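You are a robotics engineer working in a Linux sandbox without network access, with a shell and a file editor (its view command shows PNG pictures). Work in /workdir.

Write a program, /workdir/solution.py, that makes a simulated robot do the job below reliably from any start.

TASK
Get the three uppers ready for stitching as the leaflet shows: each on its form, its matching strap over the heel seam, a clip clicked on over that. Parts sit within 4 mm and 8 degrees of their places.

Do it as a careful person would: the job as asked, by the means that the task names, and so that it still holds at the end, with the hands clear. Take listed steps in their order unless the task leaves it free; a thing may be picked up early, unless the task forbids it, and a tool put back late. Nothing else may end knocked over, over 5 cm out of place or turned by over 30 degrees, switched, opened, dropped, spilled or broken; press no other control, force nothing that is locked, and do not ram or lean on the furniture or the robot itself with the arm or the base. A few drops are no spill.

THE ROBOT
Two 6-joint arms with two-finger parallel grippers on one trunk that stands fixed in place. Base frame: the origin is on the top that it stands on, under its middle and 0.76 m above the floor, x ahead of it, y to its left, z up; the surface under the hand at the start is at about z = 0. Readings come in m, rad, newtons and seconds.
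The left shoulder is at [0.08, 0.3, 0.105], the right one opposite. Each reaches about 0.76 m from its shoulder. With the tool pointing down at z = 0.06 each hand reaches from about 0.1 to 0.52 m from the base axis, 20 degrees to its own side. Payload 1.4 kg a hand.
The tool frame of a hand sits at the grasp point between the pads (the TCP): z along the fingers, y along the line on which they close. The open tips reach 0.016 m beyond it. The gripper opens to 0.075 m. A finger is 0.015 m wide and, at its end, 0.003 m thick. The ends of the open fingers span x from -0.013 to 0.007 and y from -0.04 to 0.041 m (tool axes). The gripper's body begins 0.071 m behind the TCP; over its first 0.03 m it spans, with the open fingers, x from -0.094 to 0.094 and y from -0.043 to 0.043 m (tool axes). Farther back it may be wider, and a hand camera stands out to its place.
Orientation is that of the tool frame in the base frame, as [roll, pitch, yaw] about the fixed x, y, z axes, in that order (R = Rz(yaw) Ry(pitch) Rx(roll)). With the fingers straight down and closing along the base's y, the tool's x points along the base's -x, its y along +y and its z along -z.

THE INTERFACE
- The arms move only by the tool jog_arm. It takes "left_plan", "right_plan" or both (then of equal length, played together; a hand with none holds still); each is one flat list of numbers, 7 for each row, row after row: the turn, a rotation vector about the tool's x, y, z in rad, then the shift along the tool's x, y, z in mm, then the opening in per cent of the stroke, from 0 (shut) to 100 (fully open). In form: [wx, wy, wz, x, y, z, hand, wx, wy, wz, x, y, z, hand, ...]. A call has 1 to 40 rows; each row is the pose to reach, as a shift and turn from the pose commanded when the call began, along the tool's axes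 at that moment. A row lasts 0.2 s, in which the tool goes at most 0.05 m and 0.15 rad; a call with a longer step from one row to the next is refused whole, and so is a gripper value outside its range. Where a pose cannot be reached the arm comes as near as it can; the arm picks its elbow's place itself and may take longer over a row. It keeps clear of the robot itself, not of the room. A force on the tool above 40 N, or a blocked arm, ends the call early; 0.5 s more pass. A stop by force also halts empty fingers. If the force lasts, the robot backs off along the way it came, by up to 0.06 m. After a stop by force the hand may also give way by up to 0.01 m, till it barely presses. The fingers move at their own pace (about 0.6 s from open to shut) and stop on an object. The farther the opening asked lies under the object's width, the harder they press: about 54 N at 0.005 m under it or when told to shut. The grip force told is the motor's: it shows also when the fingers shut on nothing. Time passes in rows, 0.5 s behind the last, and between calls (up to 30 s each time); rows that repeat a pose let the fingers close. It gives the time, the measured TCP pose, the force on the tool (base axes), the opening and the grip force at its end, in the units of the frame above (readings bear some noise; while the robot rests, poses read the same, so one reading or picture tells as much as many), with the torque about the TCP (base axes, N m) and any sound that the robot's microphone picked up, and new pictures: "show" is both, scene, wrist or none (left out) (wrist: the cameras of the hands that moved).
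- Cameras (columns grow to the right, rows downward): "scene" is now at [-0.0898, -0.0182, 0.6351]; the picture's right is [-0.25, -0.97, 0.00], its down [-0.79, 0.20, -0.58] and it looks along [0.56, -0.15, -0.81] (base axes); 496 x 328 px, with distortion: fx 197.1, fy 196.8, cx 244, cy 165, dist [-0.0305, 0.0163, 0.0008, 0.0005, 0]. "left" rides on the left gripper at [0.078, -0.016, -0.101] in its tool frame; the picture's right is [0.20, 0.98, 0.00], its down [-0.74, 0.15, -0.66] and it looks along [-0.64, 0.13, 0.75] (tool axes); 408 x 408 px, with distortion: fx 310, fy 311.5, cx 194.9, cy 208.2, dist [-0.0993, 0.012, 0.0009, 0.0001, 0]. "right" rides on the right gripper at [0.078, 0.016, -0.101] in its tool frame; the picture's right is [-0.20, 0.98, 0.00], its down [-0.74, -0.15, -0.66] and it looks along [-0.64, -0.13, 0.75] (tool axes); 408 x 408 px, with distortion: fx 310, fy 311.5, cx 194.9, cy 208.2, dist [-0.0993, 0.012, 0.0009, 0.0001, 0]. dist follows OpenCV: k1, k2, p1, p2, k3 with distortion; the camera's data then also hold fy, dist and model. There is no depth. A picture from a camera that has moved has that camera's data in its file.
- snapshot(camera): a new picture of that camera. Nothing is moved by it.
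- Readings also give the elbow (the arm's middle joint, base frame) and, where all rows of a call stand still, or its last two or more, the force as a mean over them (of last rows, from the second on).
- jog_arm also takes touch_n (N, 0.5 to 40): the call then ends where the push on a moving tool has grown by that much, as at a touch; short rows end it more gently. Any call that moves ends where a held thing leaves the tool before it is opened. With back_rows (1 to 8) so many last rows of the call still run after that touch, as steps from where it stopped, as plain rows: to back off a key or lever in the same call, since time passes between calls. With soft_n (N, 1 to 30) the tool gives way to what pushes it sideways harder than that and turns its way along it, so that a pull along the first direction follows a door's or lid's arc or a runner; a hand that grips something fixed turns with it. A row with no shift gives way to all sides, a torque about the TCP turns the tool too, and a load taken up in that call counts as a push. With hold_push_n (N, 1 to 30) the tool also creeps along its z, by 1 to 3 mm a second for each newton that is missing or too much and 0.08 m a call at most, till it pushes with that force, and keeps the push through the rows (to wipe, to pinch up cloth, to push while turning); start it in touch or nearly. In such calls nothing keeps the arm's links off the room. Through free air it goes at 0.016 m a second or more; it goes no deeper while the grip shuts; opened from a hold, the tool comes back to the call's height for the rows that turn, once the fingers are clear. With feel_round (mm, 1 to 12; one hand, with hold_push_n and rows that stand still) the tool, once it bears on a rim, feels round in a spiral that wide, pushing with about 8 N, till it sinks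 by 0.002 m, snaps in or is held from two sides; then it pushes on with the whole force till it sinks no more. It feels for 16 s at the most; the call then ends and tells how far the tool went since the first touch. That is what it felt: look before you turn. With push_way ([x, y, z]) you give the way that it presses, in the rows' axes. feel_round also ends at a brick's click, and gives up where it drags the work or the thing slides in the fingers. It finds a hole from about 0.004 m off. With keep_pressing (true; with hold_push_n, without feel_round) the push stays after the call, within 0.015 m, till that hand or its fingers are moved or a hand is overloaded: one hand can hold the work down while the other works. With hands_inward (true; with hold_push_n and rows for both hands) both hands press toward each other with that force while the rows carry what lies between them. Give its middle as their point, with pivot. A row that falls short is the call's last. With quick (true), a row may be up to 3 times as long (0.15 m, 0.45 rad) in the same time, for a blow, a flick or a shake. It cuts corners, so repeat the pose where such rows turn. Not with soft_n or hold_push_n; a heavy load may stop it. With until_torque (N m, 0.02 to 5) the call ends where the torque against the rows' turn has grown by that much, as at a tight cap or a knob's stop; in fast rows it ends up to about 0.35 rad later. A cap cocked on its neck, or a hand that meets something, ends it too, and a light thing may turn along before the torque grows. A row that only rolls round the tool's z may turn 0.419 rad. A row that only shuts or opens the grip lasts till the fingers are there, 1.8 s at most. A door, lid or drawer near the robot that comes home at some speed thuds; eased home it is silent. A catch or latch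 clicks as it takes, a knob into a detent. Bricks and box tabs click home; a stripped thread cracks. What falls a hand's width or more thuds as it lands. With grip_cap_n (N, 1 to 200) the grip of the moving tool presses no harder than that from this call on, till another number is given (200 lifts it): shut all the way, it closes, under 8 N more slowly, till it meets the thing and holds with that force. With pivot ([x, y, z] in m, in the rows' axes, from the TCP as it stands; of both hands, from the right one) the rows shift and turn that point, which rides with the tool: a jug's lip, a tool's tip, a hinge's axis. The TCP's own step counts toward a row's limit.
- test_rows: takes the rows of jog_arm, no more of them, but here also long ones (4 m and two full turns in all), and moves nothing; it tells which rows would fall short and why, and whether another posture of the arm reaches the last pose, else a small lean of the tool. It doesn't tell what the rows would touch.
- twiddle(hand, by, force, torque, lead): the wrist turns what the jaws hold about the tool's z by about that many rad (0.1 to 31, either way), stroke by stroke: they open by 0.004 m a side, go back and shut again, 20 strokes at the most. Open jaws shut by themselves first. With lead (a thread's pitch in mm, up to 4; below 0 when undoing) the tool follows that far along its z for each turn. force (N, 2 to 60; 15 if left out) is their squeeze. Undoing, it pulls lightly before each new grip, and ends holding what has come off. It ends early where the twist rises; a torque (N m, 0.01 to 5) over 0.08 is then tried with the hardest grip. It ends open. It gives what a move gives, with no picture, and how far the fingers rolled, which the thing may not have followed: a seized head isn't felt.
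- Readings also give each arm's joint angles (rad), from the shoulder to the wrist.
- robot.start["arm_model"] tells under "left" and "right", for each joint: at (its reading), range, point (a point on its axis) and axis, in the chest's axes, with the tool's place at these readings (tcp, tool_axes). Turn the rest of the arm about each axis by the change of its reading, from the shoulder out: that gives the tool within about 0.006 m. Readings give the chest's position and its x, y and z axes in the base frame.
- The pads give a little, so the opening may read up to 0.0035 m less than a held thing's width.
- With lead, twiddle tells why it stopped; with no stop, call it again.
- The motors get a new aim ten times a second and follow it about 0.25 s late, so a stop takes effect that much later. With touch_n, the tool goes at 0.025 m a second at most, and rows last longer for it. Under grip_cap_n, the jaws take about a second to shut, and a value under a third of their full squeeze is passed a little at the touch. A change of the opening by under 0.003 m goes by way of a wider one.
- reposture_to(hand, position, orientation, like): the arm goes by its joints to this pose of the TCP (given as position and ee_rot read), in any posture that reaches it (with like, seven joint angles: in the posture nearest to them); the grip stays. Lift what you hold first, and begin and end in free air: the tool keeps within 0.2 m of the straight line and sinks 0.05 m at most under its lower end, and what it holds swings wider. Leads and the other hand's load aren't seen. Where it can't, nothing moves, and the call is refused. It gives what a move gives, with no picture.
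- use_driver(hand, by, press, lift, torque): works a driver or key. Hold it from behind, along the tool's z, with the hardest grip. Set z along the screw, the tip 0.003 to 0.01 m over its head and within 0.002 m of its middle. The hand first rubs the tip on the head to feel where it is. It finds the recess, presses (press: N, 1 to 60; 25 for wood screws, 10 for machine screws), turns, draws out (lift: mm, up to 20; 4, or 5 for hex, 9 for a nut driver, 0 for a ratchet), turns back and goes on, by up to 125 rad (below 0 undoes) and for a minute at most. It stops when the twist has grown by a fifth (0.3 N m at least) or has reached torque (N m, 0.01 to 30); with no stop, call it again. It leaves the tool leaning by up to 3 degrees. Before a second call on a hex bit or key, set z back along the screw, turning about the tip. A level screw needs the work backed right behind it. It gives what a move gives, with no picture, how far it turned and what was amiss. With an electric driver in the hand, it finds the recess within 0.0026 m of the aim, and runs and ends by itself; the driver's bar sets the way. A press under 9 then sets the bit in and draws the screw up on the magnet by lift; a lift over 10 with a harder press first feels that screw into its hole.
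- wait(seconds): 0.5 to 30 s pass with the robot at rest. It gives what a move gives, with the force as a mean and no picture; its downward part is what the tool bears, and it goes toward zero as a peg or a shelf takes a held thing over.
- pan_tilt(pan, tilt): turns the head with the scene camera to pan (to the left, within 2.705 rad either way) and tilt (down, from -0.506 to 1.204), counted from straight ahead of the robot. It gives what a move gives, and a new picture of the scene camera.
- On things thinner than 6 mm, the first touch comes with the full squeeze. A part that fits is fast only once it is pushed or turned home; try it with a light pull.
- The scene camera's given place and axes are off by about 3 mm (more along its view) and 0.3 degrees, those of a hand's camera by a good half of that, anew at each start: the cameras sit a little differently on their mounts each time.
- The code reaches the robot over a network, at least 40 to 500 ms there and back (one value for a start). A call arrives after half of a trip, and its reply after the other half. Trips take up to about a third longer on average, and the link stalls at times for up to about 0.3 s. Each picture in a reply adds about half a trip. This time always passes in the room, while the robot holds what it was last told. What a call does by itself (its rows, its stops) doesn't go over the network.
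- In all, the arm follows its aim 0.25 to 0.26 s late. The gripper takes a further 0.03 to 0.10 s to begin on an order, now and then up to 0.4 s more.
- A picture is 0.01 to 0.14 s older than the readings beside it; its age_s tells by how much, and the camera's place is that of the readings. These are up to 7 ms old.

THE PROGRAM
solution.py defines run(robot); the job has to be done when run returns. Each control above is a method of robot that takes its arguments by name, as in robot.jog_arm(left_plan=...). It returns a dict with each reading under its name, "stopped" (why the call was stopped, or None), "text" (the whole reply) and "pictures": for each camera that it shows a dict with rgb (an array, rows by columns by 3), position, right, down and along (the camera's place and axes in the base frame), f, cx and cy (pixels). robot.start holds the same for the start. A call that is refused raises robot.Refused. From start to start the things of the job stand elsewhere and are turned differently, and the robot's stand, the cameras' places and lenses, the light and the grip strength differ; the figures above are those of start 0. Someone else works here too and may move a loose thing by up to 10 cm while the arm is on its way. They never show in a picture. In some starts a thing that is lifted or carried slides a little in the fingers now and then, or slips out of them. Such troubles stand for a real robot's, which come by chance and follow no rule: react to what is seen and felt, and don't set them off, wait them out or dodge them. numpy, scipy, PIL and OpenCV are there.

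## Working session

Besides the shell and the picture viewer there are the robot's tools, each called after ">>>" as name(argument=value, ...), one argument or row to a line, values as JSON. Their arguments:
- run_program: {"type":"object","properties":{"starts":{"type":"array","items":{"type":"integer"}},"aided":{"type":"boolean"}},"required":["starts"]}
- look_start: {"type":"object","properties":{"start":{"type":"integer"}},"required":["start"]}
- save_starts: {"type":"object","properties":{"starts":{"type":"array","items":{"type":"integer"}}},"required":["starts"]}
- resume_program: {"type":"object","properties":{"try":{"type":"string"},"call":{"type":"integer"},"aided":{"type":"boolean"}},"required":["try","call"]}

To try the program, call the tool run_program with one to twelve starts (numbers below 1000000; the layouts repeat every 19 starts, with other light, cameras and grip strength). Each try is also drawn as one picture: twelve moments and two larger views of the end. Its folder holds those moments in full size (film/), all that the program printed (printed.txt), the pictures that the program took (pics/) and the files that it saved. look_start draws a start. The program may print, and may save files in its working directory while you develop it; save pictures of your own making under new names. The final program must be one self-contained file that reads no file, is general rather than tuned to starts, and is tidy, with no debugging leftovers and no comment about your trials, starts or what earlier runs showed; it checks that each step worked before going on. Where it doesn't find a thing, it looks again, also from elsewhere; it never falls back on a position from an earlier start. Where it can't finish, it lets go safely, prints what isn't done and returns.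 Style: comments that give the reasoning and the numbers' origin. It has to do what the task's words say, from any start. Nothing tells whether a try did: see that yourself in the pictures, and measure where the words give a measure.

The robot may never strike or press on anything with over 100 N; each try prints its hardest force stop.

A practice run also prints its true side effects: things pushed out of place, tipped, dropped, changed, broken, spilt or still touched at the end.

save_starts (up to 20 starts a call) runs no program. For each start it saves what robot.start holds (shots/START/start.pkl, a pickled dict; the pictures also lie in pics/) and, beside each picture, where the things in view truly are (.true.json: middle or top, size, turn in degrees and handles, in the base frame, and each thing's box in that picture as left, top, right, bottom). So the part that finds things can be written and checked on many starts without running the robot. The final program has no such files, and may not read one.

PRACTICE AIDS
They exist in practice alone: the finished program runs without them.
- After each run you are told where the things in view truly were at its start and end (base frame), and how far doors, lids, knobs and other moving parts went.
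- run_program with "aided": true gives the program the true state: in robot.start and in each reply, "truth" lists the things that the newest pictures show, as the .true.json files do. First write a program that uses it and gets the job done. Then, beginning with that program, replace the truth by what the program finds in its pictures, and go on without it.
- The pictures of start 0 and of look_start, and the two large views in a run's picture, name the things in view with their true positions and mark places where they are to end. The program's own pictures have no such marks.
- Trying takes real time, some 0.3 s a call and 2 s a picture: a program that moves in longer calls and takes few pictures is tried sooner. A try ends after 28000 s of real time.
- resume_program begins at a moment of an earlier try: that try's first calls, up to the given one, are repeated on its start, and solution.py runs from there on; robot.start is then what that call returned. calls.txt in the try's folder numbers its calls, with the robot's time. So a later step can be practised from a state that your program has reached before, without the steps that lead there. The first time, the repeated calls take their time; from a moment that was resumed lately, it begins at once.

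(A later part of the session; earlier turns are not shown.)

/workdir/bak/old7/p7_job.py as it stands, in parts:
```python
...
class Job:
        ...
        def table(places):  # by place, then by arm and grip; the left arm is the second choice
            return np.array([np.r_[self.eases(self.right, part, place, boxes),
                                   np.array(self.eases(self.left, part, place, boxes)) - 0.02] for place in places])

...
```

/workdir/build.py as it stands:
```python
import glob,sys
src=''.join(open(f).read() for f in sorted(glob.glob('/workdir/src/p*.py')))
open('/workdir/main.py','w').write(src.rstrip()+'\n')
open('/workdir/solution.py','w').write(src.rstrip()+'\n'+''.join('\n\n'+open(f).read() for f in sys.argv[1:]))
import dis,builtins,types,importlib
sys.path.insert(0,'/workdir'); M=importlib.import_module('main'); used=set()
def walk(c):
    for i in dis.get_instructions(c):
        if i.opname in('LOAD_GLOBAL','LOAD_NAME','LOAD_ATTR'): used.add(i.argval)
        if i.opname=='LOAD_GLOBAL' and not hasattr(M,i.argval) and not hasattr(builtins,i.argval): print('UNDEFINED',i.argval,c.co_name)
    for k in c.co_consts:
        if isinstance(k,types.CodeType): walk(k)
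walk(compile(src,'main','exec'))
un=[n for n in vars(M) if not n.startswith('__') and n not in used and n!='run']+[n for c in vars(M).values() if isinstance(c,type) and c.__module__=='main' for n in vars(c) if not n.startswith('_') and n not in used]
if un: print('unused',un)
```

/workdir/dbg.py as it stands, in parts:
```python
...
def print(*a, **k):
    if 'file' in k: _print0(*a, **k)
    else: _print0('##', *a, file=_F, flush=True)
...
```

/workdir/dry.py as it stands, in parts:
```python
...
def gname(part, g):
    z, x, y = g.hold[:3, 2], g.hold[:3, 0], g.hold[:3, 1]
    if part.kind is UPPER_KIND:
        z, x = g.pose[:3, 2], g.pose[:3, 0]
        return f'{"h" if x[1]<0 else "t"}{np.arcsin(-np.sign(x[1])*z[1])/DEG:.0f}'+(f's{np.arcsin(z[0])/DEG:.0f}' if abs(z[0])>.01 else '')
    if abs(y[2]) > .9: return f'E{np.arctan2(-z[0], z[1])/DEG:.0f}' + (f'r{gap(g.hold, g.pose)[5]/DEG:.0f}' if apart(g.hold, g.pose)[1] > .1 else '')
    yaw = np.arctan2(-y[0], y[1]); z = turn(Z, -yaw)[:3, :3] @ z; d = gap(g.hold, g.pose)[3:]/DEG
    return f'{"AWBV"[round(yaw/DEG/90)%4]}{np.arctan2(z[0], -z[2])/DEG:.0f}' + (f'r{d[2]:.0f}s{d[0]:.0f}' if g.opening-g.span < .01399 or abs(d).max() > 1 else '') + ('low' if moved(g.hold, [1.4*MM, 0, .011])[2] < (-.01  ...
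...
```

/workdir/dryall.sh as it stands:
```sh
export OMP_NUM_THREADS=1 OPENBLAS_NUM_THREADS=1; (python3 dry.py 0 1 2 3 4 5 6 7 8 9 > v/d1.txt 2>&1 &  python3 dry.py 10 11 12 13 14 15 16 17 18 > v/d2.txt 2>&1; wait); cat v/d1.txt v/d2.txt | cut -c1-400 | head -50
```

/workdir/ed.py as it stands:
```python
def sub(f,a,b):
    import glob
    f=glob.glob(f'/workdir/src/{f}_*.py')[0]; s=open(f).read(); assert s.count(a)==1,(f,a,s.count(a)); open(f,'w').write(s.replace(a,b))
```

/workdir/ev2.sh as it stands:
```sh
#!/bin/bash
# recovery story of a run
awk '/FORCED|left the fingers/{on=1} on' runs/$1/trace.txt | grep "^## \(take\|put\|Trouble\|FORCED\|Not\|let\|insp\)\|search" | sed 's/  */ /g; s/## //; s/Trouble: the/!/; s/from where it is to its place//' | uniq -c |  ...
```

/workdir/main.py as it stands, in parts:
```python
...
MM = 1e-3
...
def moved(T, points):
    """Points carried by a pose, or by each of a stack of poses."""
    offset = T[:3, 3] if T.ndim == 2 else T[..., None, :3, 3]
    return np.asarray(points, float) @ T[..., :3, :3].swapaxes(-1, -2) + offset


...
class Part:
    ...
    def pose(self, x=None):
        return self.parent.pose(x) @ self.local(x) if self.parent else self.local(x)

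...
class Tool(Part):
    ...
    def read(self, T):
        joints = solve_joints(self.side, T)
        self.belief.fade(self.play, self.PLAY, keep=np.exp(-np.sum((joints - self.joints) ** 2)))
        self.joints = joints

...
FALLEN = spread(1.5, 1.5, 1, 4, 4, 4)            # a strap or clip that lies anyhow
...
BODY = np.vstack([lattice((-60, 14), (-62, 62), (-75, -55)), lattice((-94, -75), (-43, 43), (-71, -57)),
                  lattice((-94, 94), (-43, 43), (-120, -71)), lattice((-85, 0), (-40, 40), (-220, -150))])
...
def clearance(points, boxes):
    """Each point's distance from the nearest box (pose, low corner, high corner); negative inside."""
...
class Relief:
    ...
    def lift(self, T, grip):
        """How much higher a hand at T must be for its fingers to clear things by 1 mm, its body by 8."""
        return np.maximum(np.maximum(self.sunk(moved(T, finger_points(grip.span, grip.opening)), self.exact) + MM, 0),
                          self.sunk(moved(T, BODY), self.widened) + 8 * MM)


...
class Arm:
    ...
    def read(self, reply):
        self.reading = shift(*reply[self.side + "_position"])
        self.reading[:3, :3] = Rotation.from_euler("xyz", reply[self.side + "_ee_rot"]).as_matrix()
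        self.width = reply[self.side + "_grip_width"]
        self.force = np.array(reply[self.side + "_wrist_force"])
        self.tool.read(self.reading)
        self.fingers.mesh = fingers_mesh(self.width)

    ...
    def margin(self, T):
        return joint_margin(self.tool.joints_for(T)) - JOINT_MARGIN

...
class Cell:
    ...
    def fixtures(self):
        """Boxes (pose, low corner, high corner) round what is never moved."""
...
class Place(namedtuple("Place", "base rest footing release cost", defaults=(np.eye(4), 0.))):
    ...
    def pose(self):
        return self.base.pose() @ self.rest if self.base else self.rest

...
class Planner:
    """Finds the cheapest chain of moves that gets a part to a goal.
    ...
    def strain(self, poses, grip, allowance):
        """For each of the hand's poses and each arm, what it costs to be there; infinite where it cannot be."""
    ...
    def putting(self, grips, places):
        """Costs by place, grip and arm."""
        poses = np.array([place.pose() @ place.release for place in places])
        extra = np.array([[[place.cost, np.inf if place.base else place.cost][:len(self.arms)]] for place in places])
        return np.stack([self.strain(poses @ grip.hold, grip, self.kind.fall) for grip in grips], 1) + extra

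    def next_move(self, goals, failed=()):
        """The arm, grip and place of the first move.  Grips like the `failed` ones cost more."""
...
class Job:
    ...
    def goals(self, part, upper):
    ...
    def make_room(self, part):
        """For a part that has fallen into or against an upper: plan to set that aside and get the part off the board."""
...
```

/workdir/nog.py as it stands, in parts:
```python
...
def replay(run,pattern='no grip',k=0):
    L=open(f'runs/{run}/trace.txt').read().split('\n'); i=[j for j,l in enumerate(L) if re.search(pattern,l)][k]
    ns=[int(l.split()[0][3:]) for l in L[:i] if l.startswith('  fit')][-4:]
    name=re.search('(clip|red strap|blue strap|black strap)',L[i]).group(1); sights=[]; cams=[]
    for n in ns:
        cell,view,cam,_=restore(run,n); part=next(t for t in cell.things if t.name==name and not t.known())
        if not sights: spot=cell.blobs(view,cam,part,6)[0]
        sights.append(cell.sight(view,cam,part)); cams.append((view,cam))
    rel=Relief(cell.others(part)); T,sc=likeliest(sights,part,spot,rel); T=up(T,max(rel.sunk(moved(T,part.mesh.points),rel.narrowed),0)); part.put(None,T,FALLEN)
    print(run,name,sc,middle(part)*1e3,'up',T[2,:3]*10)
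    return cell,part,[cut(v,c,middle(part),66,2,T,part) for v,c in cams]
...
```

View /workdir/v/a.png

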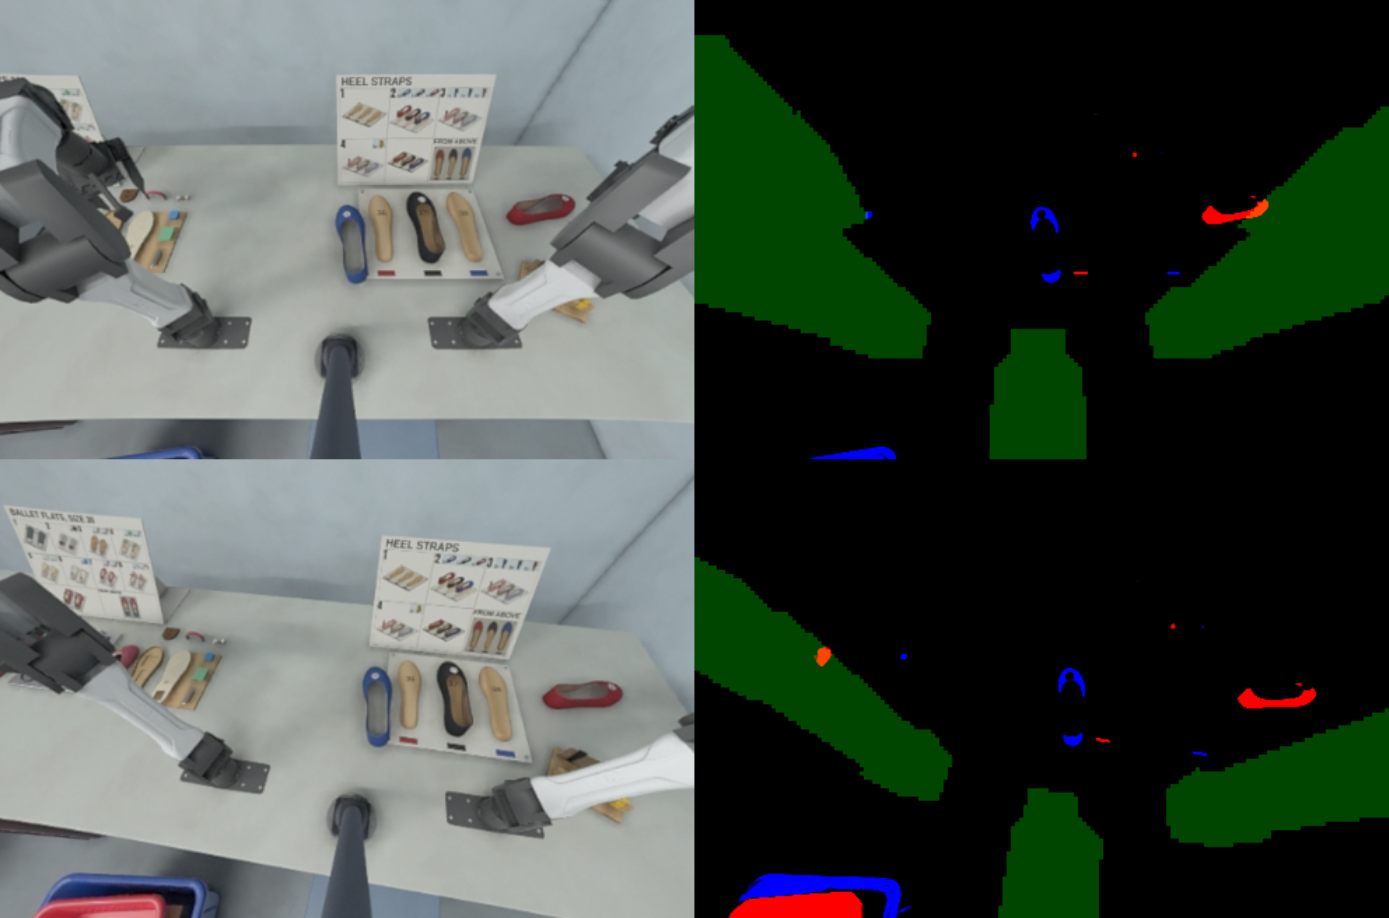

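```bash
cd /workdir; cat > e1.py <<'E'
from ed import sub
sub('p6','np.array([-0.06, -0.06, 0]), np.array([0.065, 0.06, 0.15]))]','np.array([-0.05, -0.05, 0]), np.array([0.055, 0.05, 0.15]))]')
sub('p1','from dataclasses import dataclass','from dataclasses import dataclass, field, replace')
sub('p7','''class Place(namedtuple("Place", "base rest footing release cost", defaults=(np.eye(4), 0.))):
    """Where a part can rest: a pose on another thing or, with no base, on the table.

    `footing` is the part's sigma there, and `release` leads on to the pose in which it is let go."""
''','''@dataclass(eq=False)
class Place:
    """Where a part can rest: a pose on another thing or, with no base, on the table."""

    base: Part | None
    rest: np.ndarray
    footing: np.ndarray  # the part's sigma there
    release: np.ndarray = field(default_factory=shift)  # leads on to the pose in which it is let go
    cost: float = 0.
''')
sub('p7','place._replace(release=','replace(place, release=')
sub('p7','''    def strain(self, poses, grip, allowance):''','''    def strain(self, poses, grip, allowance, spare):''')
sub('p7','''clearance(moved(T, BODY[::3]), self.fixtures).min(1)
''','''clearance(moved(T, BODY[::3]), self.fixtures).min(1) - spare
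''')
sub('p7','''        return np.stack([self.strain(np.array(poses) @ grip.pose, grip, self.kind.give) + grip.cost''',
'''        # At a fallen part the hand has no second look to go by, so it keeps 12 mm from the fixtures.
        spare = 12 * MM if self.part.sigma is FALLEN else 3 * MM
        return np.stack([self.strain(np.array(poses) @ grip.pose, grip, self.kind.give, spare) + grip.cost''')
sub('p7','''        return np.stack([self.strain(poses @ grip.hold, grip, self.kind.fall) for grip in grips], 1) + extra''',
'''        spare = 0 if self.held else 3 * MM  # in the fingers it will sit a little off the plan
        return np.stack([self.strain(poses @ grip.hold, grip, self.kind.fall, spare) for grip in grips], 1) + extra''')
sub('p7','''        self.arms = list(cell.arms.values())[:1 + part.big]
''','''        self.arms = list(cell.arms.values())[:1 + part.big]
        self.held = any(arm.held is part for arm in self.arms)
''')
sub('p7','if part.parent in [arm.tool for arm in self.arms]:','if self.held:')
sub('p9','''            places = goals()
            if not arm:
                try:
                    if len(self.failed[part]) >= 2 and self.make_room(part):
                        return
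                    arm, grip, _ = Planner(self.cell, part).next_move(places, self.failed[part])
''','''            places, aim = goals(), None
            if not arm:
                try:
                    if len(self.failed[part]) >= 2 and self.make_room(part):
                        return
                    arm, grip, aim = Planner(self.cell, part).next_move(places, self.failed[part] + self.futile[part])
''')
sub('p9','''            if any(place is goal for goal in places):
                check()
''','''            if place in places:
                check()
            elif aim in places:
                self.futile[part].append(arm.grasp)
''')
sub('p9','''        self.failed = {part: [] for part in self.cell.things}  # grips that did not work out
''','''        self.failed = defaultdict(list)  # for each part, the last grips in a row that got no hold of it
        self.futile = defaultdict(list)  # and those that held it, but not so that it could go to its place
''')
sub('p1','from collections import Counter, namedtuple','from collections import Counter, defaultdict, namedtuple')
E
python3 e1.py; python3 build.py dbg.py; cat dry.py | head -60; bash dryall.sh
```

```text
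unused ['poses', 'shifts']
"""Dry run with an ideal arm and no vision: checks logic, reach and routes."""
import sys,pickle,json,glob,time,numpy as np
import main as M
from main import *
np.set_printoptions(precision=0,suppress=True,linewidth=200)
def gname(part, g):
    z, x, y = g.hold[:3, 2], g.hold[:3, 0], g.hold[:3, 1]
    if part.kind is UPPER_KIND:
        z, x = g.pose[:3, 2], g.pose[:3, 0]
        return f'{"h" if x[1]<0 else "t"}{np.arcsin(-np.sign(x[1])*z[1])/DEG:.0f}'+(f's{np.arcsin(z[0])/DEG:.0f}' if abs(z[0])>.01 else '')
    if abs(y[2]) > .9: return f'E{np.arctan2(-z[0], z[1])/DEG:.0f}' + (f'r{gap(g.hold, g.pose)[5]/DEG:.0f}' if apart(g.hold, g.pose)[1] > .1 else '')
    yaw = np.arctan2(-y[0], y[1]); z = turn(Z, -yaw)[:3, :3] @ z; d = gap(g.hold, g.pose)[3:]/DEG
    return f'{"AWBV"[round(yaw/DEG/90)%4]}{np.arctan2(z[0], -z[2])/DEG:.0f}' + (f'r{d[2]:.0f}s{d[0]:.0f}' if g.opening-g.span < .01399 or abs(d).max() > 1 else '') + ('low' if moved(g.hold, [1.4*MM, 0, .011])[2] < (-.01 if part.kind is STRAP_KIND else 0) else '')
def truth(n):
    d={}
    for f in glob.glob(f'/workdir/shots/{n}/pics/*.true.json'):
        for t in json.load(open(f))['things']: d[t['name']]=t
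    return d
EXTRA={1:dict(centre=[.255,-.675],yaw=-55),6:dict(centre=[.24,-.62],yaw=-90),11:dict(centre=[.059,-.611],yaw=-122),18:dict(centre=[.266,-.609],yaw=-76)}
class R:
    class Refused(Exception): pass
    def __init__(s,n):
        s.start=pickle.load(open(f'/workdir/shots/{n}/start.pkl','rb')); s.r={k:v for k,v in s.start.items() if k!='pictures'}; s.rows=0; s.calls=0; s.worst=[]; s.out=[]
    def pan_tilt(s,**k): return dict(s.r,pictures={'scene':None})
    def snapshot(s,camera): return {'pictures':{camera:None}}
    def jog_arm(s,**k):
        side='right' if 'right_plan' in k else 'left'; rows=np.reshape(k[side+'_plan'],(-1,7)); arm=s.cell.arms[side]; T0=P=arm.reading; s.calls+=1
        assert len(rows)<=40
        for r in rows:
            T=T0@step(np.r_[r[3:6]*MM,r[:3]]); d=apart(P,T); P=T; s.rows+=1
            if d[0]>0.05 or d[1]>0.15: raise s.Refused(f'step {d*1e3}')
            m=joint_margin(solve_joints(side,T))
            if m<-0.001: s.out.append(f'unreachable row {T[:3,3]*1e3} {m:.3f}')
            if len(rows)>10:
                pts=moved(T,np.vstack([BODY[::2],arm.fingers.mesh.points]+([moved(arm.held.local(),arm.held.mesh.points[::10])] if arm.held else [])))
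                B=s.cell.obstacles(arm.held); c=np.array([clearance(pts,[b]) for b in B]); s.worst.append((c.min(),f'c{s.calls} box{np.unravel_index(c.argmin(),c.shape)[0]} {T[:3,3]*1e3}'))
        s.r[side+'_position']=T[:3,3]; s.r[side+'_ee_rot']=Rotation.from_matrix(T[:3,:3]).as_euler('xyz')
        o=rows[-1,6]/100*0.075
        s.r[side+'_grip_width']=o if o>0 else s.span
        s.r['heard']='snap' if arm.held and arm.held.kind is CLIP_KIND and 0.06<arm.held.pose()[2,3]<0.073 and len(rows)==1 else None
        return dict(s.r,stopped=None)
def setup(n):
    t=truth(n); r=R(n); job=Job(r); cell=r.cell=job.cell
    if 'strap holder' not in t: t['strap holder']=EXTRA[n]
    if 'red moulded upper' not in t: t['red moulded upper']=dict(centre=[.42,-.6],yaw=-170)
    def P(k): return shift(*t[k]['centre'][:2])@turn(Z,t[k]['yaw']*DEG)
    L=np.array(t['leaflet']['centre'][:2]); bx=0.34 if L[0]>0.57 else 0.29; by=min((-0.229,-0.28,-0.33,-0.38),key=lambda y:abs(y-(L[1]-0.012)))
    def find(*parts):
        for p in parts:
            p.put(None,shift(bx,by)@turn(Z,-90*DEG) if p is cell.board else P('strap holder') if p is cell.holder else P(NAMES[p.paint]+' moulded upper'),ON_TABLE)
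        for a in cell.arms.values(): a.park()
    cell.find=find; cell.snap=lambda arm:setattr(cell,'view',None); cell.look=lambda arm,*w,**k:(setattr(cell,'view',None),[])[1]
    def search(view,camera,part,guesses):
        if part.kind is STRAP_KIND: part.put(cell.holder,STRAP_SLOTS[[BLACK,BLUE,RED].index(part.paint)],ON_EDGE)
        return True
    cell.search=search; job.watch.refind=lambda *a:None
    take,put=job.take,job.put
    name=gname
    def tk(arm,part,g):
        r.span=g.span; l=Relief(cell.others(part)).lift(part.pose()@g.pose,g)
0 26s c251 r1098 clr 5 blaU h8 | bluU h16s-8^1 | redU h8 | redS A10>black | redS B10 | blaS A10 | bluS A15v1 | cliC A10 | cliC A10 | cliC A10
1 25s c218 r993 clr 9 blaU h8 | bluU h8 | redU h8s-15^5 | redS A10 | blaS A10 | bluS A15v1 | cliC A10 | cliC A10 | cliC A10
2 19s c214 r916 clr 11 blaU h8 | bluU h-8 | redU h8 | redS A15 | blaS A10 | bluS A15v1 | cliC A10 | cliC A10 | cliC A10
3 29s c280 r1303 clr 12 blaU h8 | bluU h8 | redU h8 | redS A10>black | redS B5 | blaS A0>holde/25 | blaS B0v1 | bluS A-15v6 | cliC A0 | cliC A10 | cliC A0
4 20s c213 r915 clr 8 blaU h8 | bluU h16 | redU h8 | redS A-5v2 | blaS A10 | bluS A15v1 | cliC A10 | cliC A10 | cliC A10
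5 23s c244 r1117 clr 10 blaU h8 | bluU h22 | redU h8 | redS A0>holde/25 | redS B10 | blaS A10 | bluS A15v1 | cliC A10 | cliC A10 | cliC A10
6 23s c250 r1064 clr 10 blaU h8 | bluU h-8 | redU h8s-8 | redS A10>black | redS B10 | blaS A10 | bluS A15v1 | cliC A10 | cliC A10 | cliC A10
7 21s c216 r974 clr -6 blaU h-8 | bluU h8 | redU h8 | redS A-5v2 | blaS A10 | bluS A15v1 | cliC A10 | cliC A10 | cliC A10
8 26s c249 r1104 clr 13 blaU h8^7 | bluU h8 | redU h8 | redS A10>black | redS B10 | blaS A10 | bluS A15v1 | cliC A10 | cliC A10 | cliC A10
9 23s c250 r1060 clr 4 blaU h8 | bluU h22 | redU h-8s-8 | redS A10>black | redS B10 | blaS A10 | bluS A15v1 | cliC A10 | cliC A10 | cliC A10
10 24s c212 r914 clr 7 blaU h8 | bluU h22s-7^1v8 | redU h8 | redS A-10v3 | blaS A10 | bluS A15v1 | cliC A10 | cliC A10 | cliC A10
11 106s c713 r1917 clr 14 blaU h8 | bluU t8>[300.  90.] | bluU h8 | redU h8 | redS A5 | blaS A5>holde | blaS A5>holde | blaS A5>holde | blaS A5>holde | blaS A5>holde | blaS A5>holde | blaS A5>holde | blaS A5>holde | blaS A5>holde | blaS A5>holde | blaS A5>holde
12 28s c274 r1195 clr -28 blaU h8 | bluUL h8>[290. 131.] | bluU h8 | redU h-8s-22^8 | redS A10>black | redS B10 | blaS A10 | bluS A15v1 | cliC A0 | cliC A10 | cliC A10
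13 26s c251 r1082 clr 9 blaU h8 | bluU h16 | redU h0 | redS A10>black | redS B10 | blaS A10 | bluS A15v1 | cliC A0 | cliC A10 | cliC A10
14 25s c215 r1117 clr 15 blaU h-8 | bluU h-8 | redU h8 | redS B-10v3 | blaS B5 | bluS A0v3 | cliC B5 | cliC A5 | cliC A5
15 23s c251 r1058 clr 7 blaU h8 | bluU h22s-14^5 | redU h8 | redS A10>black | redS B10 | blaS A0v1 | bluS A15v1 | cliC A-5 | cliC A10 | cliC A10
16 21s c215 r1059 clr 7 blaU h8 | bluU h0s-15^4 | redU h0 | redS B-5v2 | blaS A10 | bluS A15v1 | cliC A10 | cliC A10 | cliC A10
17 24s c251 r1147 clr 5 blaU h8 | bluU h16s-14^5 | redU h8 | redS A10>black | redS B5 | blaS B-10v3 | bluS A-15v6 | cliC W10 | cliC A10 | cliC A0
18 17s c215 r925 clr 14 blaU h8 | bluU h8 | redU h16 | redS A5 | blaS A10 | bluS A15v1 | cliC A10 | cliC A10 | cliC A10
```

```bash
cd /workdir; cat > e1.py <<'E'
from ed import sub
sub('p7','''    def putting(self, grips, places):''','''    def putting(self, grips, places, spare=SPARE):''')
sub('p7','''        spare = 0 if self.held else 3 * MM  # in the fingers it will sit a little off the plan
''','')
sub('p7','''        spare = 12 * MM if self.part.sigma is FALLEN else 3 * MM''','''        spare = 12 * MM if self.part.sigma is FALLEN else self.SPARE''')
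sub('p7','''        self.held = any(arm.held is part for arm in self.arms)
''','')
sub('p7','''        if self.held:
''','''        if part.parent in [arm.tool for arm in self.arms]:
''')
sub('p7','''            start = np.array([0 if arm.held is part else np.inf for arm in self.arms])
''','''            start, spare = np.array([0 if arm.held is part else np.inf for arm in self.arms]), 0
''')
sub('p7','''            firsts, start = [firsts[k] for k in best], start[best]
        total, stops = start + self.putting(firsts, goals), []''','''            firsts, start, spare = [firsts[k] for k in best], start[best], self.SPARE
        total, stops = start + self.putting(firsts, goals, spare), []''')
sub('p7','self.putting(firsts, goals + stops) + ahead','self.putting(firsts, goals + stops, spare) + ahead')
sub('p7','''pass the part on to the right."""

''','''pass the part on to the right."""

    SPARE = 3 * MM  # room left in a plan for the part to sit a little otherwise in the fingers

''')
E
python3 e1.py; python3 build.py dbg.py; python3 dry.py 11; cat gr.py | head -40
```

```text
unused ['poses', 'shifts']
11 29s c266 r1245 clr 13 blaU h8 | bluU t8>[300.  90.] | bluU h8 | redU h8 | redS A5 | blaS A5>holde/48 | blaS B0v1 | bluS A0v3 | cliC A0 | cliC A0 | cliC A5
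from mv3 import *
from dry import gname
R={r[0]:r[1] for r in pickle.load(open('cache/res3.pkl','rb'))}
def setup(n):
    s=samples()[n]; cell,view,cam,(part,)=restore(s['run'],s['views'][-1]); T=R[n]
    if n in (30,48,47,20,55):
        t=s['truth']; T=turn(Z,t['yaw']*DEG)@turn(X,t['tilt']*DEG) if n!=48 else turn(Z,t['yaw']*DEG)@lying(90,90); T=shift(*t['centre'])@T@shift(*-part.mesh.middle)
    r=Relief(cell.others(part)); T=up(T,max(r.sunk(moved(T,part.mesh.points),r.narrowed),0))
    part.put(None,T,FALLEN); up_=cell.uppers.get(part.paint,cell.uppers[BLACK])
    goals=[Place(up_,HOOK[up_.paint],ON_EDGE)] if part.kind is STRAP_KIND else [Place(up_,HOOK[BLACK]@CLIP_SEAT@turn(Z,w),ON_EDGE) for w in (0,np.pi)]
    return cell,part,goals
def one(n):
    cell,part,goals=setup(n); t0=time.time(); P=Planner(cell,part)
    try: arm,g,pl=P.next_move(goals); o=f"{arm.side[0]}{gname(part,g)}^{P.relief.lift(part.pose()@g.pose,g)*1e3:.0f}>{'goal' if any(pl is q for q in goals) else pl.base.name[:4] if pl.base else 'tab'} {P.cost:.1f}"
    except Trouble: o=f'NONE {moved(part.pose(),part.mesh.middle)*1e3}'
    return f'{n}{part.name.split()[-1][0]} {o}'+(f' {time.time()-t0:.0f}s' if time.time()-t0>12 else '')
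if __name__=='__main__':
    ns=[int(a) for a in sys.argv[1:]] or [n for n in range(len(samples())) if n not in (21,37)]
    with Pool(2) as p: print(*p.map(one,ns,1),sep=' | ')
```

```bash
cd /workdir; for d in runs/*_start11 runs/*_start49; do echo $d $(grep "^## take black strap" $d/trace.txt | awk '{print $6}' | tr '\n' ' '); done; cat > t.py <<'E'
from dry import *
import dry
old=Planner.next_move
def nm(self,goals,failed=()):
    if self.part.name=='black strap' and self.part.parent is self.cell.holder:
        for g in self.kind.grips:
            T=goals[0].pose()@g.hold; m=self.arms[0].margin(T)
            if m>-0.05 and gname(self.part,g)[0] in 'AB': print(gname(self.part,g),f'm{m:.2f} room {clearance(moved(T,BODY[::3]),self.fixtures).min()*1e3:.0f} {clearance(moved(T,BODY),self.fixtures).min()*1e3:.0f} lift {self.relief.lift(T,g)*1e3:.0f}', BODY[clearance(moved(T,BODY),self.fixtures).argmin()]*1e3, moved(T,BODY)[clearance(moved(T,BODY),self.fixtures).argmin()]*1e3)
        print(goals[0].pose()[:3,3]*1e3); raise SystemExit
    return old(self,goals,failed)
Planner.next_move=nm
exec(open('dry.py').read().split("if __name__")[1].split('\n',1)[1].replace('sys.argv[1:]','["11"]').replace('\n    ','\n').lstrip())
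E
python3 t.py; tail -22 dry.py
```

```text
runs/015_start11
runs/024_start49 A0 V-90r17s-12 W80 B60r17s12low E-15r17 V-105r0s-23low E0r17 W60r-0s-23
runs/025_start49 A0 A0 A0 A0 A0 A0 A0 A0 A0 A0 A0 A0 A0
        if part.kind is STRAP_KIND: part.put(cell.holder,STRAP_SLOTS[[BLACK,BLUE,RED].index(part.paint)],ON_EDGE)
        return True
    cell.search=search; job.watch.refind=lambda *a:None
    take,put=job.take,job.put
    name=gname
    def tk(arm,part,g):
        r.span=g.span; l=Relief(cell.others(part)).lift(part.pose()@g.pose,g)
        r.out.append(f'{part.name[:3]}{part.name.split()[-1][0].upper()}{"L" if arm.side=="left" else ""} {name(part,g)}'+(f'^{l*1e3:.0f}' if l>.0005 else '')); take(arm,part,g)
    def pt(arm,p):
        part=arm.held; l=Relief(cell.others(part)).lift(p.pose()@p.release@inverse(part.local()),arm.grasp)
        if l>.0005: r.out[-1]+=f'v{l*1e3:.0f}'
        if p.cost or p.base is cell.holder: r.out[-1]+=f'>{p.base.name[:5] if p.base else p.pose()[:2,3]*1e3}'+(f'/{np.arcsin(p.release[0,2])/DEG:.0f}' if p.release[0,2] else '')
        put(arm,p)
    job.take,job.put=tk,pt
    M.print=lambda *a,**k: r.out.append(a[0]) if not a[0].startswith('All') else None
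    return r,job,cell
def dry(n):
    r,job,cell=setup(n); t0=time.time(); job.work(); job.finish()
    w=sorted(r.worst)[0]
    print(n,f'{time.time()-t0:.0f}s c{r.calls} r{r.rows} clr {w[0]*1e3:.0f}',' | '.join(r.out[:16]),flush=True)
if __name__=='__main__':
    for n in sys.argv[1:] or range(19): dry(int(n))Traceback (most recent call last):
  File "/workdir/t.py", line 12, in <module>
    exec(open('dry.py').read().split("if __name__")[1].split('\n',1)[1].replace('sys.argv[1:]','["11"]').replace('\n    ','\n').lstrip())
    ~~~~^^^^^^^^^^^^^^^^^^^^^^^^^^^^^^^^^^^^^^^^^^^^^^^^^^^^^^^^^^^^^^^^^^^^^^^^^^^^^^^^^^^^^^^^^^^^^^^^^^^^^^^^^^^^^^^^^^^^^^^^^^^^^^^^^
  File "<string>", line 1, in <module>
TypeError: 'module' object is not callable. Did you mean: 'dry.dry(...)'?
```

```bash
cd /workdir; sed -i '$d' t.py; echo 'dry.dry(11)' >> t.py; python3 t.py; grep -n "## take black strap\|## put black strap\|## let go black strap\|## inspect black\|Trouble" runs/025_start49/trace.txt | tail -8 | cut -c1-160;  grep -n "## take black strap\|## put black strap\|## let go black strap" runs/024_start49/trace.txt | head -8 | cut -c1-160
```

```text
A-60 m0.05 room 36 26 lift 63 [ 70. -43. -71.] [ 128. -367.  165.]
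A-55 m0.08 room 33 23 lift 53 [ 70. -43. -71.] [ 128. -358.  168.]
A-50 m0.10 room 30 19 lift 43 [ 47. -43. -71.] [ 128. -364.  152.]
A-45 m0.12 room 26 15 lift 33 [ 47. -43. -71.] [ 128. -356.  154.]
A-40 m0.14 room 23 13 lift 23 [ 14. -62. -55.] [ 109. -363.  123.]
A-35 m0.16 room 19 8 lift 13 [ 14. -62. -55.] [ 109. -358.  125.]
A-30 m0.18 room 12 2 lift 8 [ 14. -62. -55.] [ 109. -352.  127.]
A-25 m0.20 room 5 -3 lift 7 [ 14. -62. -55.] [ 109. -347.  129.]
A-20 m0.21 room -1 -6 lift 6 [ 14. -62. -55.] [ 109. -341.  130.]
A-15 m0.22 room 0 -6 lift 4 [ 14. -62. -55.] [ 109. -335.  131.]
A-10 m0.23 room 1 -6 lift 3 [ 14. -62. -55.] [ 109. -329.  131.]
A-5 m0.24 room -0 -6 lift 2 [ 14. -62. -55.] [ 109. -323.  131.]
A0 m0.25 room -0 -6 lift 1 [-11. -62. -55.] [ 109. -342.  130.]
A5 m0.25 room -2 -6 lift 0 [-11. -62. -55.] [ 109. -336.  131.]
A10 m0.24 room -4 -6 lift 0 [-11. -62. -55.] [ 109. -331.  131.]
A15 m0.22 room -6 -6 lift 0 [-11. -62. -55.] [ 109. -325.  131.]
A20 m0.20 room -6 -6 lift 0 [-35. -62. -55.] [ 109. -342.  138.]
A25 m0.16 room -6 -6 lift 0 [-35. -62. -55.] [ 109. -336.  139.]
A30 m0.12 room -6 -6 lift 0 [-35. -62. -55.] [ 109. -329.  139.]
A35 m0.07 room -6 -6 lift 0 [-35. -62. -55.] [ 109. -322.  139.]
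A-70 m-0.00 room 28 14 lift 80 [-60. -62. -55.] [ 109. -413.   29.]
B-60 m0.17 room 13 -6 lift 61 [-11.  62. -55.] [ 109. -267.   86.]
B-55 m0.18 room 13 -6 lift 52 [-11.  62. -55.] [ 109. -269.   92.]
B-50 m0.19 room 13 -6 lift 42 [-35.  62. -55.] [ 109. -256.   78.]
B-45 m0.19 room 13 -6 lift 32 [-35.  62. -55.] [ 109. -258.   85.]
B-40 m0.19 room 13 -6 lift 22 [-35.  62. -55.] [ 109. -260.   91.]
B-35 m0.20 room 13 -6 lift 12 [-35.  62. -55.] [ 109. -262.   97.]
B-30 m0.20 room 13 -6 lift 8 [-35.  62. -55.] [ 109. -265.  103.]
B-25 m0.20 room 13 -6 lift 7 [-35.  62. -75.] [ 109. -261.  126.]
B-20 m0.20 room 14 -6 lift 5 [-35.  62. -75.] [ 109. -266.  132.]
B-15 m0.20 room 14 -6 lift 4 [-35.  62. -75.] [ 109. -272.  137.]
B-10 m0.20 room 16 -6 lift 3 [-60.  62. -55.] [ 109. -258.  118.]
B-5 m0.20 room 14 -6 lift 2 [-60.  62. -75.] [ 109. -262.  144.]
B0 m0.19 room 13 -6 lift 1 [-60.  62. -55.] [ 109. -269.  130.]
B5 m0.17 room 14 -6 lift 0 [-60.  62. -55.] [ 109. -275.  135.]
B10 m0.15 room 14 -6 lift 0 [-60.  62. -55.] [ 109. -281.  140.]
B15 m0.12 room 14 -6 lift 0 [-60.  62. -55.] [ 109. -288.  144.]
B20 m0.04 room 17 -6 lift 0 [-35.  62. -55.] [ 109. -318.  138.]
B-70 m0.15 room 14 -6 lift 79 [-35.  62. -55.] [ 109. -256.   52.]
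B-80 m0.11 room 18 -6 lift 92 [-35.  62. -55.] [ 109. -259.   39.]
B-95 m0.03 room 18 -6 lift 119 [-35.  62. -55.] [ 109. -268.   22.]
[ 171. -330.   68.]
842:## put black strap on holder [ 108.9 -589.4   63.4    0.4   -0.4 -121.4] tilt 0
874:## let go black strap off [-0.4  0.4 -0.   0.   0.1  0.1]
877:## take black strap right A0 from holder [ 109.  -589.3   63.5    0.5   -0.5 -121.4]
892:## put black strap on black upper [ 178.3 -333.2   68.3   -0.1    0.1  -90. ] tilt 0
923:## let go black strap off [-0.4 -0.1 -0.1  0.1 -0.1  0.1]
929:## inspect black upper [ 0.4  0.6  0.   0.   0.  -0.2] black strap [-1.9 -0.  -0.  -0.   0.1 -0.2]
1086:## inspect black upper [ 0.3 -0.2  0.   0.   0.  -0.2] black strap [-2.1  0.3 -0.3 -0.2 -0.1 -1.4] clip [-0.2 -0.4  2.8  1.2 -0.2 -1.5]
1142:## inspect black upper [ 0.1 -0.4  0.   0.   0.  -0.2] black strap [-2.   0.  -0.4 -0.4 -0.2 -1.1] clip [-0.1 -1.   3.5  2.1 -0.2 -1.9]
234:## take black strap right A0 from holder [ 106.2 -587.9   63.7    0.1   -0.1 -121.8]
540:## take black strap right V-90r17s-12 from None [ 111.2  224.7   37.6  -38.2 -159.3   63.2]
573:## take black strap right W80 from None [125.5 260.8  67.7 -23.3   9.4 -15.7]
601:## take black strap right B60r17s12low from None [ 59.1  60.7  38.  -29.  -28.9  -7.4]
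911:## take black strap right E-15r17 from None [ 116.7  244.5   38.2  -21.2 -151.2   58.6]
944:## take black strap right V-105r0s-23low from None [ 124.6  257.9   26.1  -22.9 -162.3   42.2]
982:## take black strap right E0r17 from None [ 122.6  255.1   28.1  -20.3 -155.    53.7]
1015:## take black strap right W60r-0s-23 from None [126.5 261.8  68.9 -23.3   9.4 -15.7]
```

```bash
cd /workdir; python3 build.py dbg.py drop.py
```

```text
unused ['poses', 'shifts']
```

>>> run_program(
  starts=[57,58,59,60,61,68],
)

```text
start 57: the program ran to its end; ended at 729 s after 349 calls; force stops 0; side effects: none; picture: runs/026_start57/film.png
truly, at the start (base frame, m): red moulded upper middle [0.389, -0.581, 0.027], turned -158.0 degrees; red folded strap middle [0.25, -0.627, 0.043], turned -94.0 degrees; black moulded upper middle [0.319, 0.006, 0.028], turned -88.0 degrees; black folded strap middle [0.257, -0.534, 0.043], turned -94.0 degrees; blue moulded upper middle [0.364, 0.168, 0.029], turned -85.0 degrees; blue folded strap middle [0.253, -0.581, 0.043], turned -94.0 degrees; binding clip middle [0.207, -0.53, 0.04], turned -94.0 degrees; binding clip middle [0.204, -0.577, 0.04], turned -94.0 degrees; binding clip middle [0.2, -0.624, 0.04], turned -94.0 degrees; gel heel pad middle [0.375, 0.47, 0.018], turned -90.0 degrees; leaflet middle [0.598, -0.216, 0.135], turned -88.0 degrees; forefoot cushion middle [0.313, 0.47, 0.017], turned -90.0 degrees; white bow middle [0.45, 0.475, 0.005], turned -82.0 degrees; parts rest middle [0.3, 0.512, 0.008], turned -90.0 degrees; strap holder middle [0.228, -0.579, 0.032], turned -94.0 degrees
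truly, at the end (base frame, m): red moulded upper middle [0.341, -0.115, 0.039], turned -90.0 degrees; red folded strap middle [0.181, -0.333, 0.015], turned -95.0 degrees; black moulded upper middle [0.344, -0.24, 0.046], turned -92.0 degrees; black folded strap middle [0.257, -0.534, 0.043], turned -94.0 degrees; blue moulded upper middle [0.355, -0.589, 0.029], turned -179.0 degrees; blue folded strap middle [0.253, -0.581, 0.043], turned -94.0 degrees; binding clip middle [0.207, -0.53, 0.04], turned -94.0 degrees; binding clip middle [0.203, -0.577, 0.04], turned -94.0 degrees; binding clip middle [0.2, -0.624, 0.04], turned -94.0 degrees; forefoot cushion middle [0.313, 0.47, 0.017], turned -90.0 degrees; strap holder middle [0.228, -0.579, 0.032], turned -94.0 degrees; steel shank middle [0.24, 0.47, 0.017], turned -90.0 degrees; right insole middle [0.295, 0.55, 0.017], turned -90.0 degrees; gel heel pad middle [0.375, 0.47, 0.018], turned -90.0 degrees; parts rest middle [0.3, 0.512, 0.008], turned -90.0 degrees; white bow middle [0.45, 0.475, 0.005], turned -82.0 degrees
Trouble: no grip gets the black upper from where it is to its place. | Trouble: no grip gets the black upper from where it is to its place. | Trouble: no grip gets the black upper from where it is to its place. | Trouble: no grip gets the black upper from where it is to its place. | Not done GIVEN UP the black upper on its form | Not done: the blue upper on its form; the red strap over its seam; the

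start 58: the simulator could not run this start; take another

start 59: the simulator could not run this start; take another

start 60: the simulator could not run this start; take another

start 61: the simulator could not run this start; take another

start 68: the simulator could not run this start; take another
```

```bash
cd /workdir; ls runs | tail -7; ./ev2.sh 026_start57 170 | head -70
```

```text
025_start53
026_start57
026_start58
026_start59
026_start60
026_start61
026_start68
FORCED drop red strap row 16
! red strap has left the fingers.
 search49 c163 red strap False 0s
Trouble: no grip gets the red strap .
take blue upper right h8 from board [ 351.2 -346.3 12.2 -0.1 0. -90.1]
put blue upper on None [ 355.6 -589.5 0. 0. 0. 180. ] tilt 0
let go blue upper off [ 1.6 0.9 22.5 0.5 0.1 -0. ]
Trouble: no grip gets the red strap .
take black upper right h8 from board [ 348.4 -230.9 12.1 -0.1 0. -90.2]
put black upper on None [ 356.6 70.5 0. -0. -0. -120. ] tilt 0
let go black upper off [-1.5 -0.4 4.3 0.2 0.8 -0.2]
      5 Trouble: no grip gets the red strap .
Not done GIVEN UP the red strap out of the way
take black upper right h8 from None [ 356.6 70.5 0. -0. -0. -120. ]
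put black upper on board [ 346.3 -231.6 12.1 -0.1 0. -90.2] tilt 0
! black upper has left the fingers.
 search115 c349 black upper True 5s 36/39 34/36 25/32 21/29 3/4 None [ 362.8 -254.3 0. 0. -0. -91.1] sig 0.3
      9 Trouble: no grip gets the black upper .
Not done GIVEN UP the black upper on its form
Not done: the blue upper on its form; the red strap over its seam; the black strap over its seam; the blue strap over its seam; a clip on the red upper; a clip on the bla
```

View /workdir/runs/026_start57/film.png

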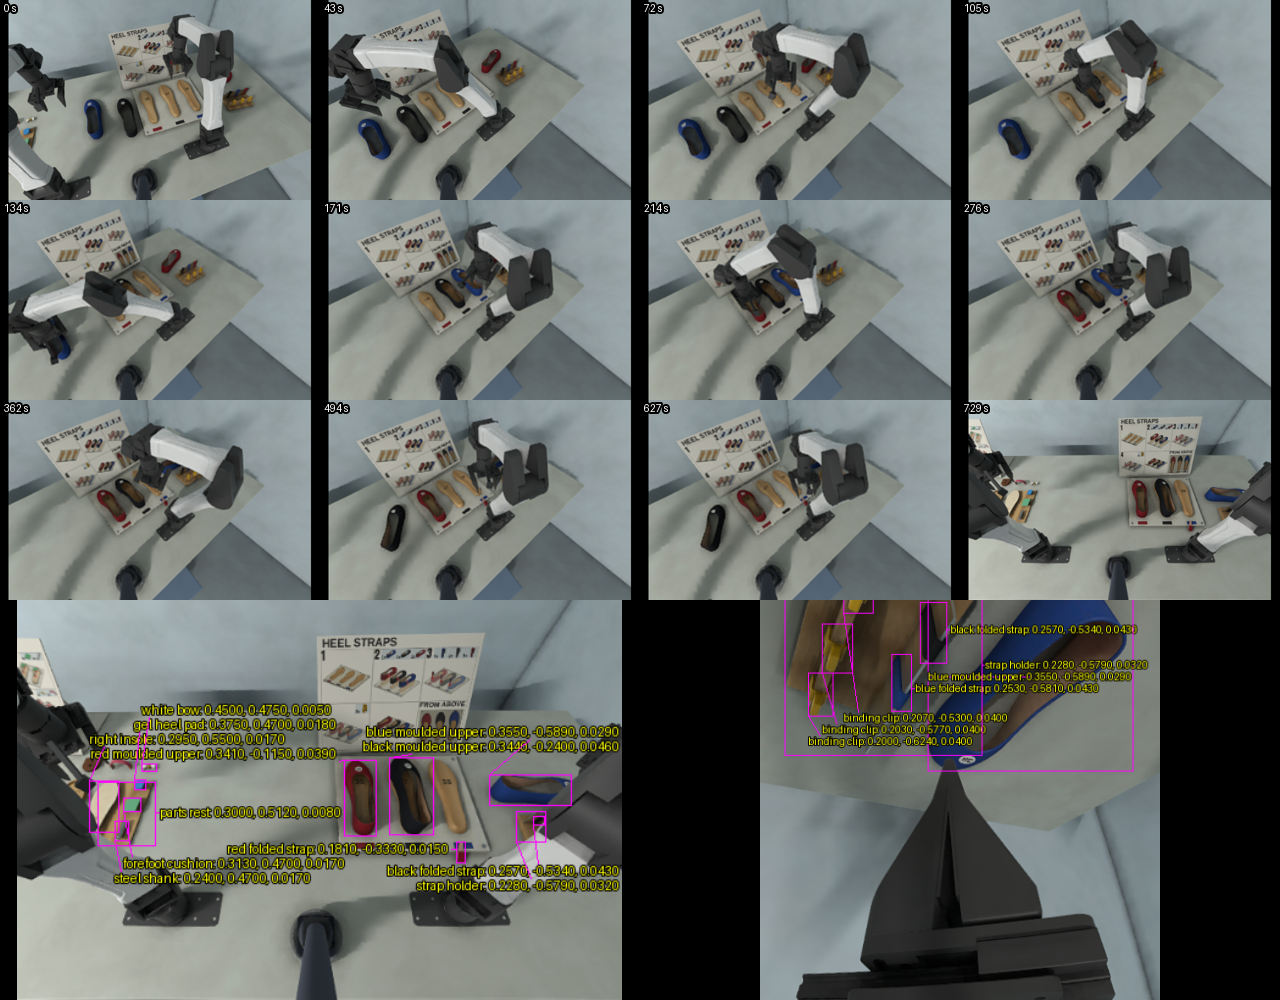

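```bash
cd /workdir; ls -la runs/026_start58 runs/026_start68; df -h /workdir | tail -1; du -sh runs; grep -n "put blue upper on None" -A28 runs/026_start57/trace.txt | cut -c1-130; grep -n "put black upper on board" -A32 runs/026_start57/trace.txt | tail -33 | cut -c1-150
```

```text
runs/026_start58:
total 236
drwxr-xr-x  4 agent agent   4096 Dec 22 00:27 .
drwxr-xr-x 77 agent agent   4096 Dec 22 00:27 ..
drwxr-xr-x  2 agent agent  36864 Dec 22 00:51 .link
drwxr-xr-x  2 agent agent  20480 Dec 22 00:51 pics
-rw-r--r--  1 agent agent      0 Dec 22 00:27 printed.txt
-rw-r--r--  1 agent agent 111346 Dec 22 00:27 solution.py
-rw-r--r--  1 agent agent  52813 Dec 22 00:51 trace.txt

runs/026_start68:
total 228
drwxr-xr-x  4 agent agent   4096 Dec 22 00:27 .
drwxr-xr-x 77 agent agent   4096 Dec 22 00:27 ..
drwxr-xr-x  2 agent agent  36864 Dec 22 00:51 .link
drwxr-xr-x  2 agent agent  12288 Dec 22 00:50 pics
-rw-r--r--  1 agent agent      0 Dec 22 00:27 printed.txt
-rw-r--r--  1 agent agent 111346 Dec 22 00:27 solution.py
-rw-r--r--  1 agent agent  53211 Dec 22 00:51 trace.txt
/dev/vda        252G  5.1G   77G   7% /
3.7G	runs
231:## put blue upper on None [ 355.6 -589.5    0.     0.     0.   180. ] tilt 0
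232-c189 t343 r n20 [ 356.  -554.6   64.8] F [-0.5  0.3  0.4] w55.5
233-c190 t344 r n1 [ 355.1 -554.9   59.2] F [-0.1  0.5 -0.5] w55.0
234-c191 t344 r n1 [ 355.8 -555.6   55.9] F [ 0.8  0.2 -0.5] w55.0
235-c192 t345 r n1 [ 354.5 -555.5   51.3] F [ 0.5 -0.5  0.1] w55.0
236-c193 t346 r n1 [ 355.  -556.9   45.5] F [ 1.7 -1.1  0.7] w55.0
237-c194 t347 r n1 [ 354.5 -556.8   44.8] F [ 0.8 -0.1  2.3] w55.0
238-c195 t347 r n1 [ 355.4 -557.    43.4] F [-1.1  0.8  1.5] w55.0
239-c196 t348 r n1 [ 355.5 -557.1   43.1] F [0.  0.5 0.9] w55.0
240-c197 t349 r n1 [ 353.4 -555.9   44.8] F [-0.4  1.2  0.2] w55.0
241-## let go blue upper off [ 1.6  0.9 22.5  0.5  0.1 -0. ]
242-c198 t350 r n3 [ 353.3 -555.7   44.2] F [-1.   0.4  0.2] w74.9
243-c199 t353 r n8 [ 353.5 -553.8   90.5] F [-0.3  0.4 -0.1] w74.9
244-c200 t360 r n30 [ 277.4 -363.5  177.7] F [ 0.8 -1.1  1.2] w74.9
245-c201 t362 r n7 [ 239.7 -338.2  167.4] F [1.2 0.2 0.9] w74.9
246-  fit59 c202 board:234/243 fingers:94/123 cam [ 0.5 -0.3 -0.  -0.3  0.   0.1]
247-c203 t366 r n11 [ 235.8 -127.   121.1] F [ 0.2  0.  -0.1] w74.9
248-  fit60 c204 board:144/147 fingers:176/176 cam [ 0.4  0.5  0.1 -0.1 -0.1 -0. ]
249-c205 t368 r n4 [ 238.5 -125.4  125.6] F [-0.9 -0.1  0.3] w74.9
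250-  fit61 c206 board:105/118 fingers:177/178 cam [-0.  -0.  -0.  -0.1 -0.   0. ]
251-c207 t371 r n8 [ 228.6 -213.1  170. ] F [0. 0. 0.] w74.9
252-  fit62 c208 board:183/192 fingers:125/163 cam [ 0.3 -0.6  0.5 -0.3  0.1  0. ]
253-c209 t376 r n20 [ 182.3 -321.2   96.9] F [0.4 0.5 0.3] w74.9
254-  fit63 c210 board:151/167 fingers:105/105 cam [ 0.   0.6  0.4 -0.2  0.  -0. ]
255-c211 t381 r n13 [ 171.9 -331.5   95. ] F [ 0.3 -0.5 -0.4] w74.9
256-  fit64 c212 board:156/173 fingers:139/147 cam [ 0.1  0.1  0.5  0.   0.1 -0.1]
257-c213 t384 r n5 [ 173.3 -331.3   96.7] F [-0.3  0.   0.9] w74.9
258-  fit65 c214 board:166/179 fingers:122/137 cam [ 0.1  0.1  0.1  0.   0.  -0. ]
259-c215 t387 r n5 [ 173.6 -330.8   95.5] F [ 0.4 -0.4  0.8] w74.9
67-c54 t125 r n1 [331.8 165.5  64.1] F [2.5 4.3 0.5] w75.0
68-c55 t125 r n1 [331.8 165.5  64.1] F [0.6 1.7 0.8] w75.0
69-  fit22 c56 blue upper:290/319 board:0/0 fingers:169/178 cam [-0.   0.   0.5  0.1 -0.   0. ]
--
403:## put black upper on board [ 346.3 -231.6   12.1   -0.1    0.   -90.2] tilt 0
404-c346 t722 r n21 [ 324.5 -227.7   90.3] F [-0.1  0.4 -0.5] w0.0 stopped in row 21 (right hand): the held thing left the tool; the commanded pose is
405-## Trouble: the black upper has left the fingers.
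406-c347 t724 r n6 [ 324.2 -226.5  127.9] F [ 0.2  0.  -0.4] w0.0
407-c348 t728 r n13 [ 255.5 -528.7  168.9] F [-0.1 -1.1  0.3] w0.0
408-  search115 c349 black upper True 5s 36/39 34/36 25/32 21/29 3/4 None [ 362.8 -254.3    0.     0.    -0.   -91.1] sig 0.3
409-## Trouble: no grip gets the black upper from where it is to its place.
410-## Trouble: no grip gets the black upper from where it is to its place.
411-## Trouble: no grip gets the black upper from where it is to its place.
412-## Trouble: no grip gets the black upper from where it is to its place.
413-## Trouble: no grip gets the black upper from where it is to its place.
414-## Trouble: no grip gets the black upper from where it is to its place.
415-## Trouble: no grip gets the black upper from where it is to its place.
416-## Trouble: no grip gets the black upper from where it is to its place.
417-## Trouble: no grip gets the black upper from where it is to its place.
418-## Not done GIVEN UP the black upper on its form
419-## Not done: the blue upper on its form; the red strap over its seam; the black strap over its seam; the blue strap over its seam; a clip on the r
420-END board [ 346.3 -229.6   -0. ] -90.2 None
421-END holder [ 230.3 -579.6   -0.2] -94.2 None
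422-END red upper [ 344.4 -116.1   11.9] -90.4 board
423-END black upper [ 362.8 -254.3    0. ] -91.1 None
424-END blue upper [ 355.6 -589.5    0. ] 180.0 None
425-END black strap [ 258.6 -534.5   63.9] -94.1 holder
426-END blue strap [ 254.9 -581.6   63.8] -94.2 holder
427-END clip [ 208.3 -531.    39.8] -94.2 holder
428-END clip [ 204.9 -578.    39.5] -92.8 holder
429-END clip [ 201.4 -625.3   39.2] -93.8 holder
430-arm [-0.9  0.9  0.2  1.3 -1.4  3.8 -1.2  0.9  0.3]
431-## calls 349 cpu 280 time 729.1
```

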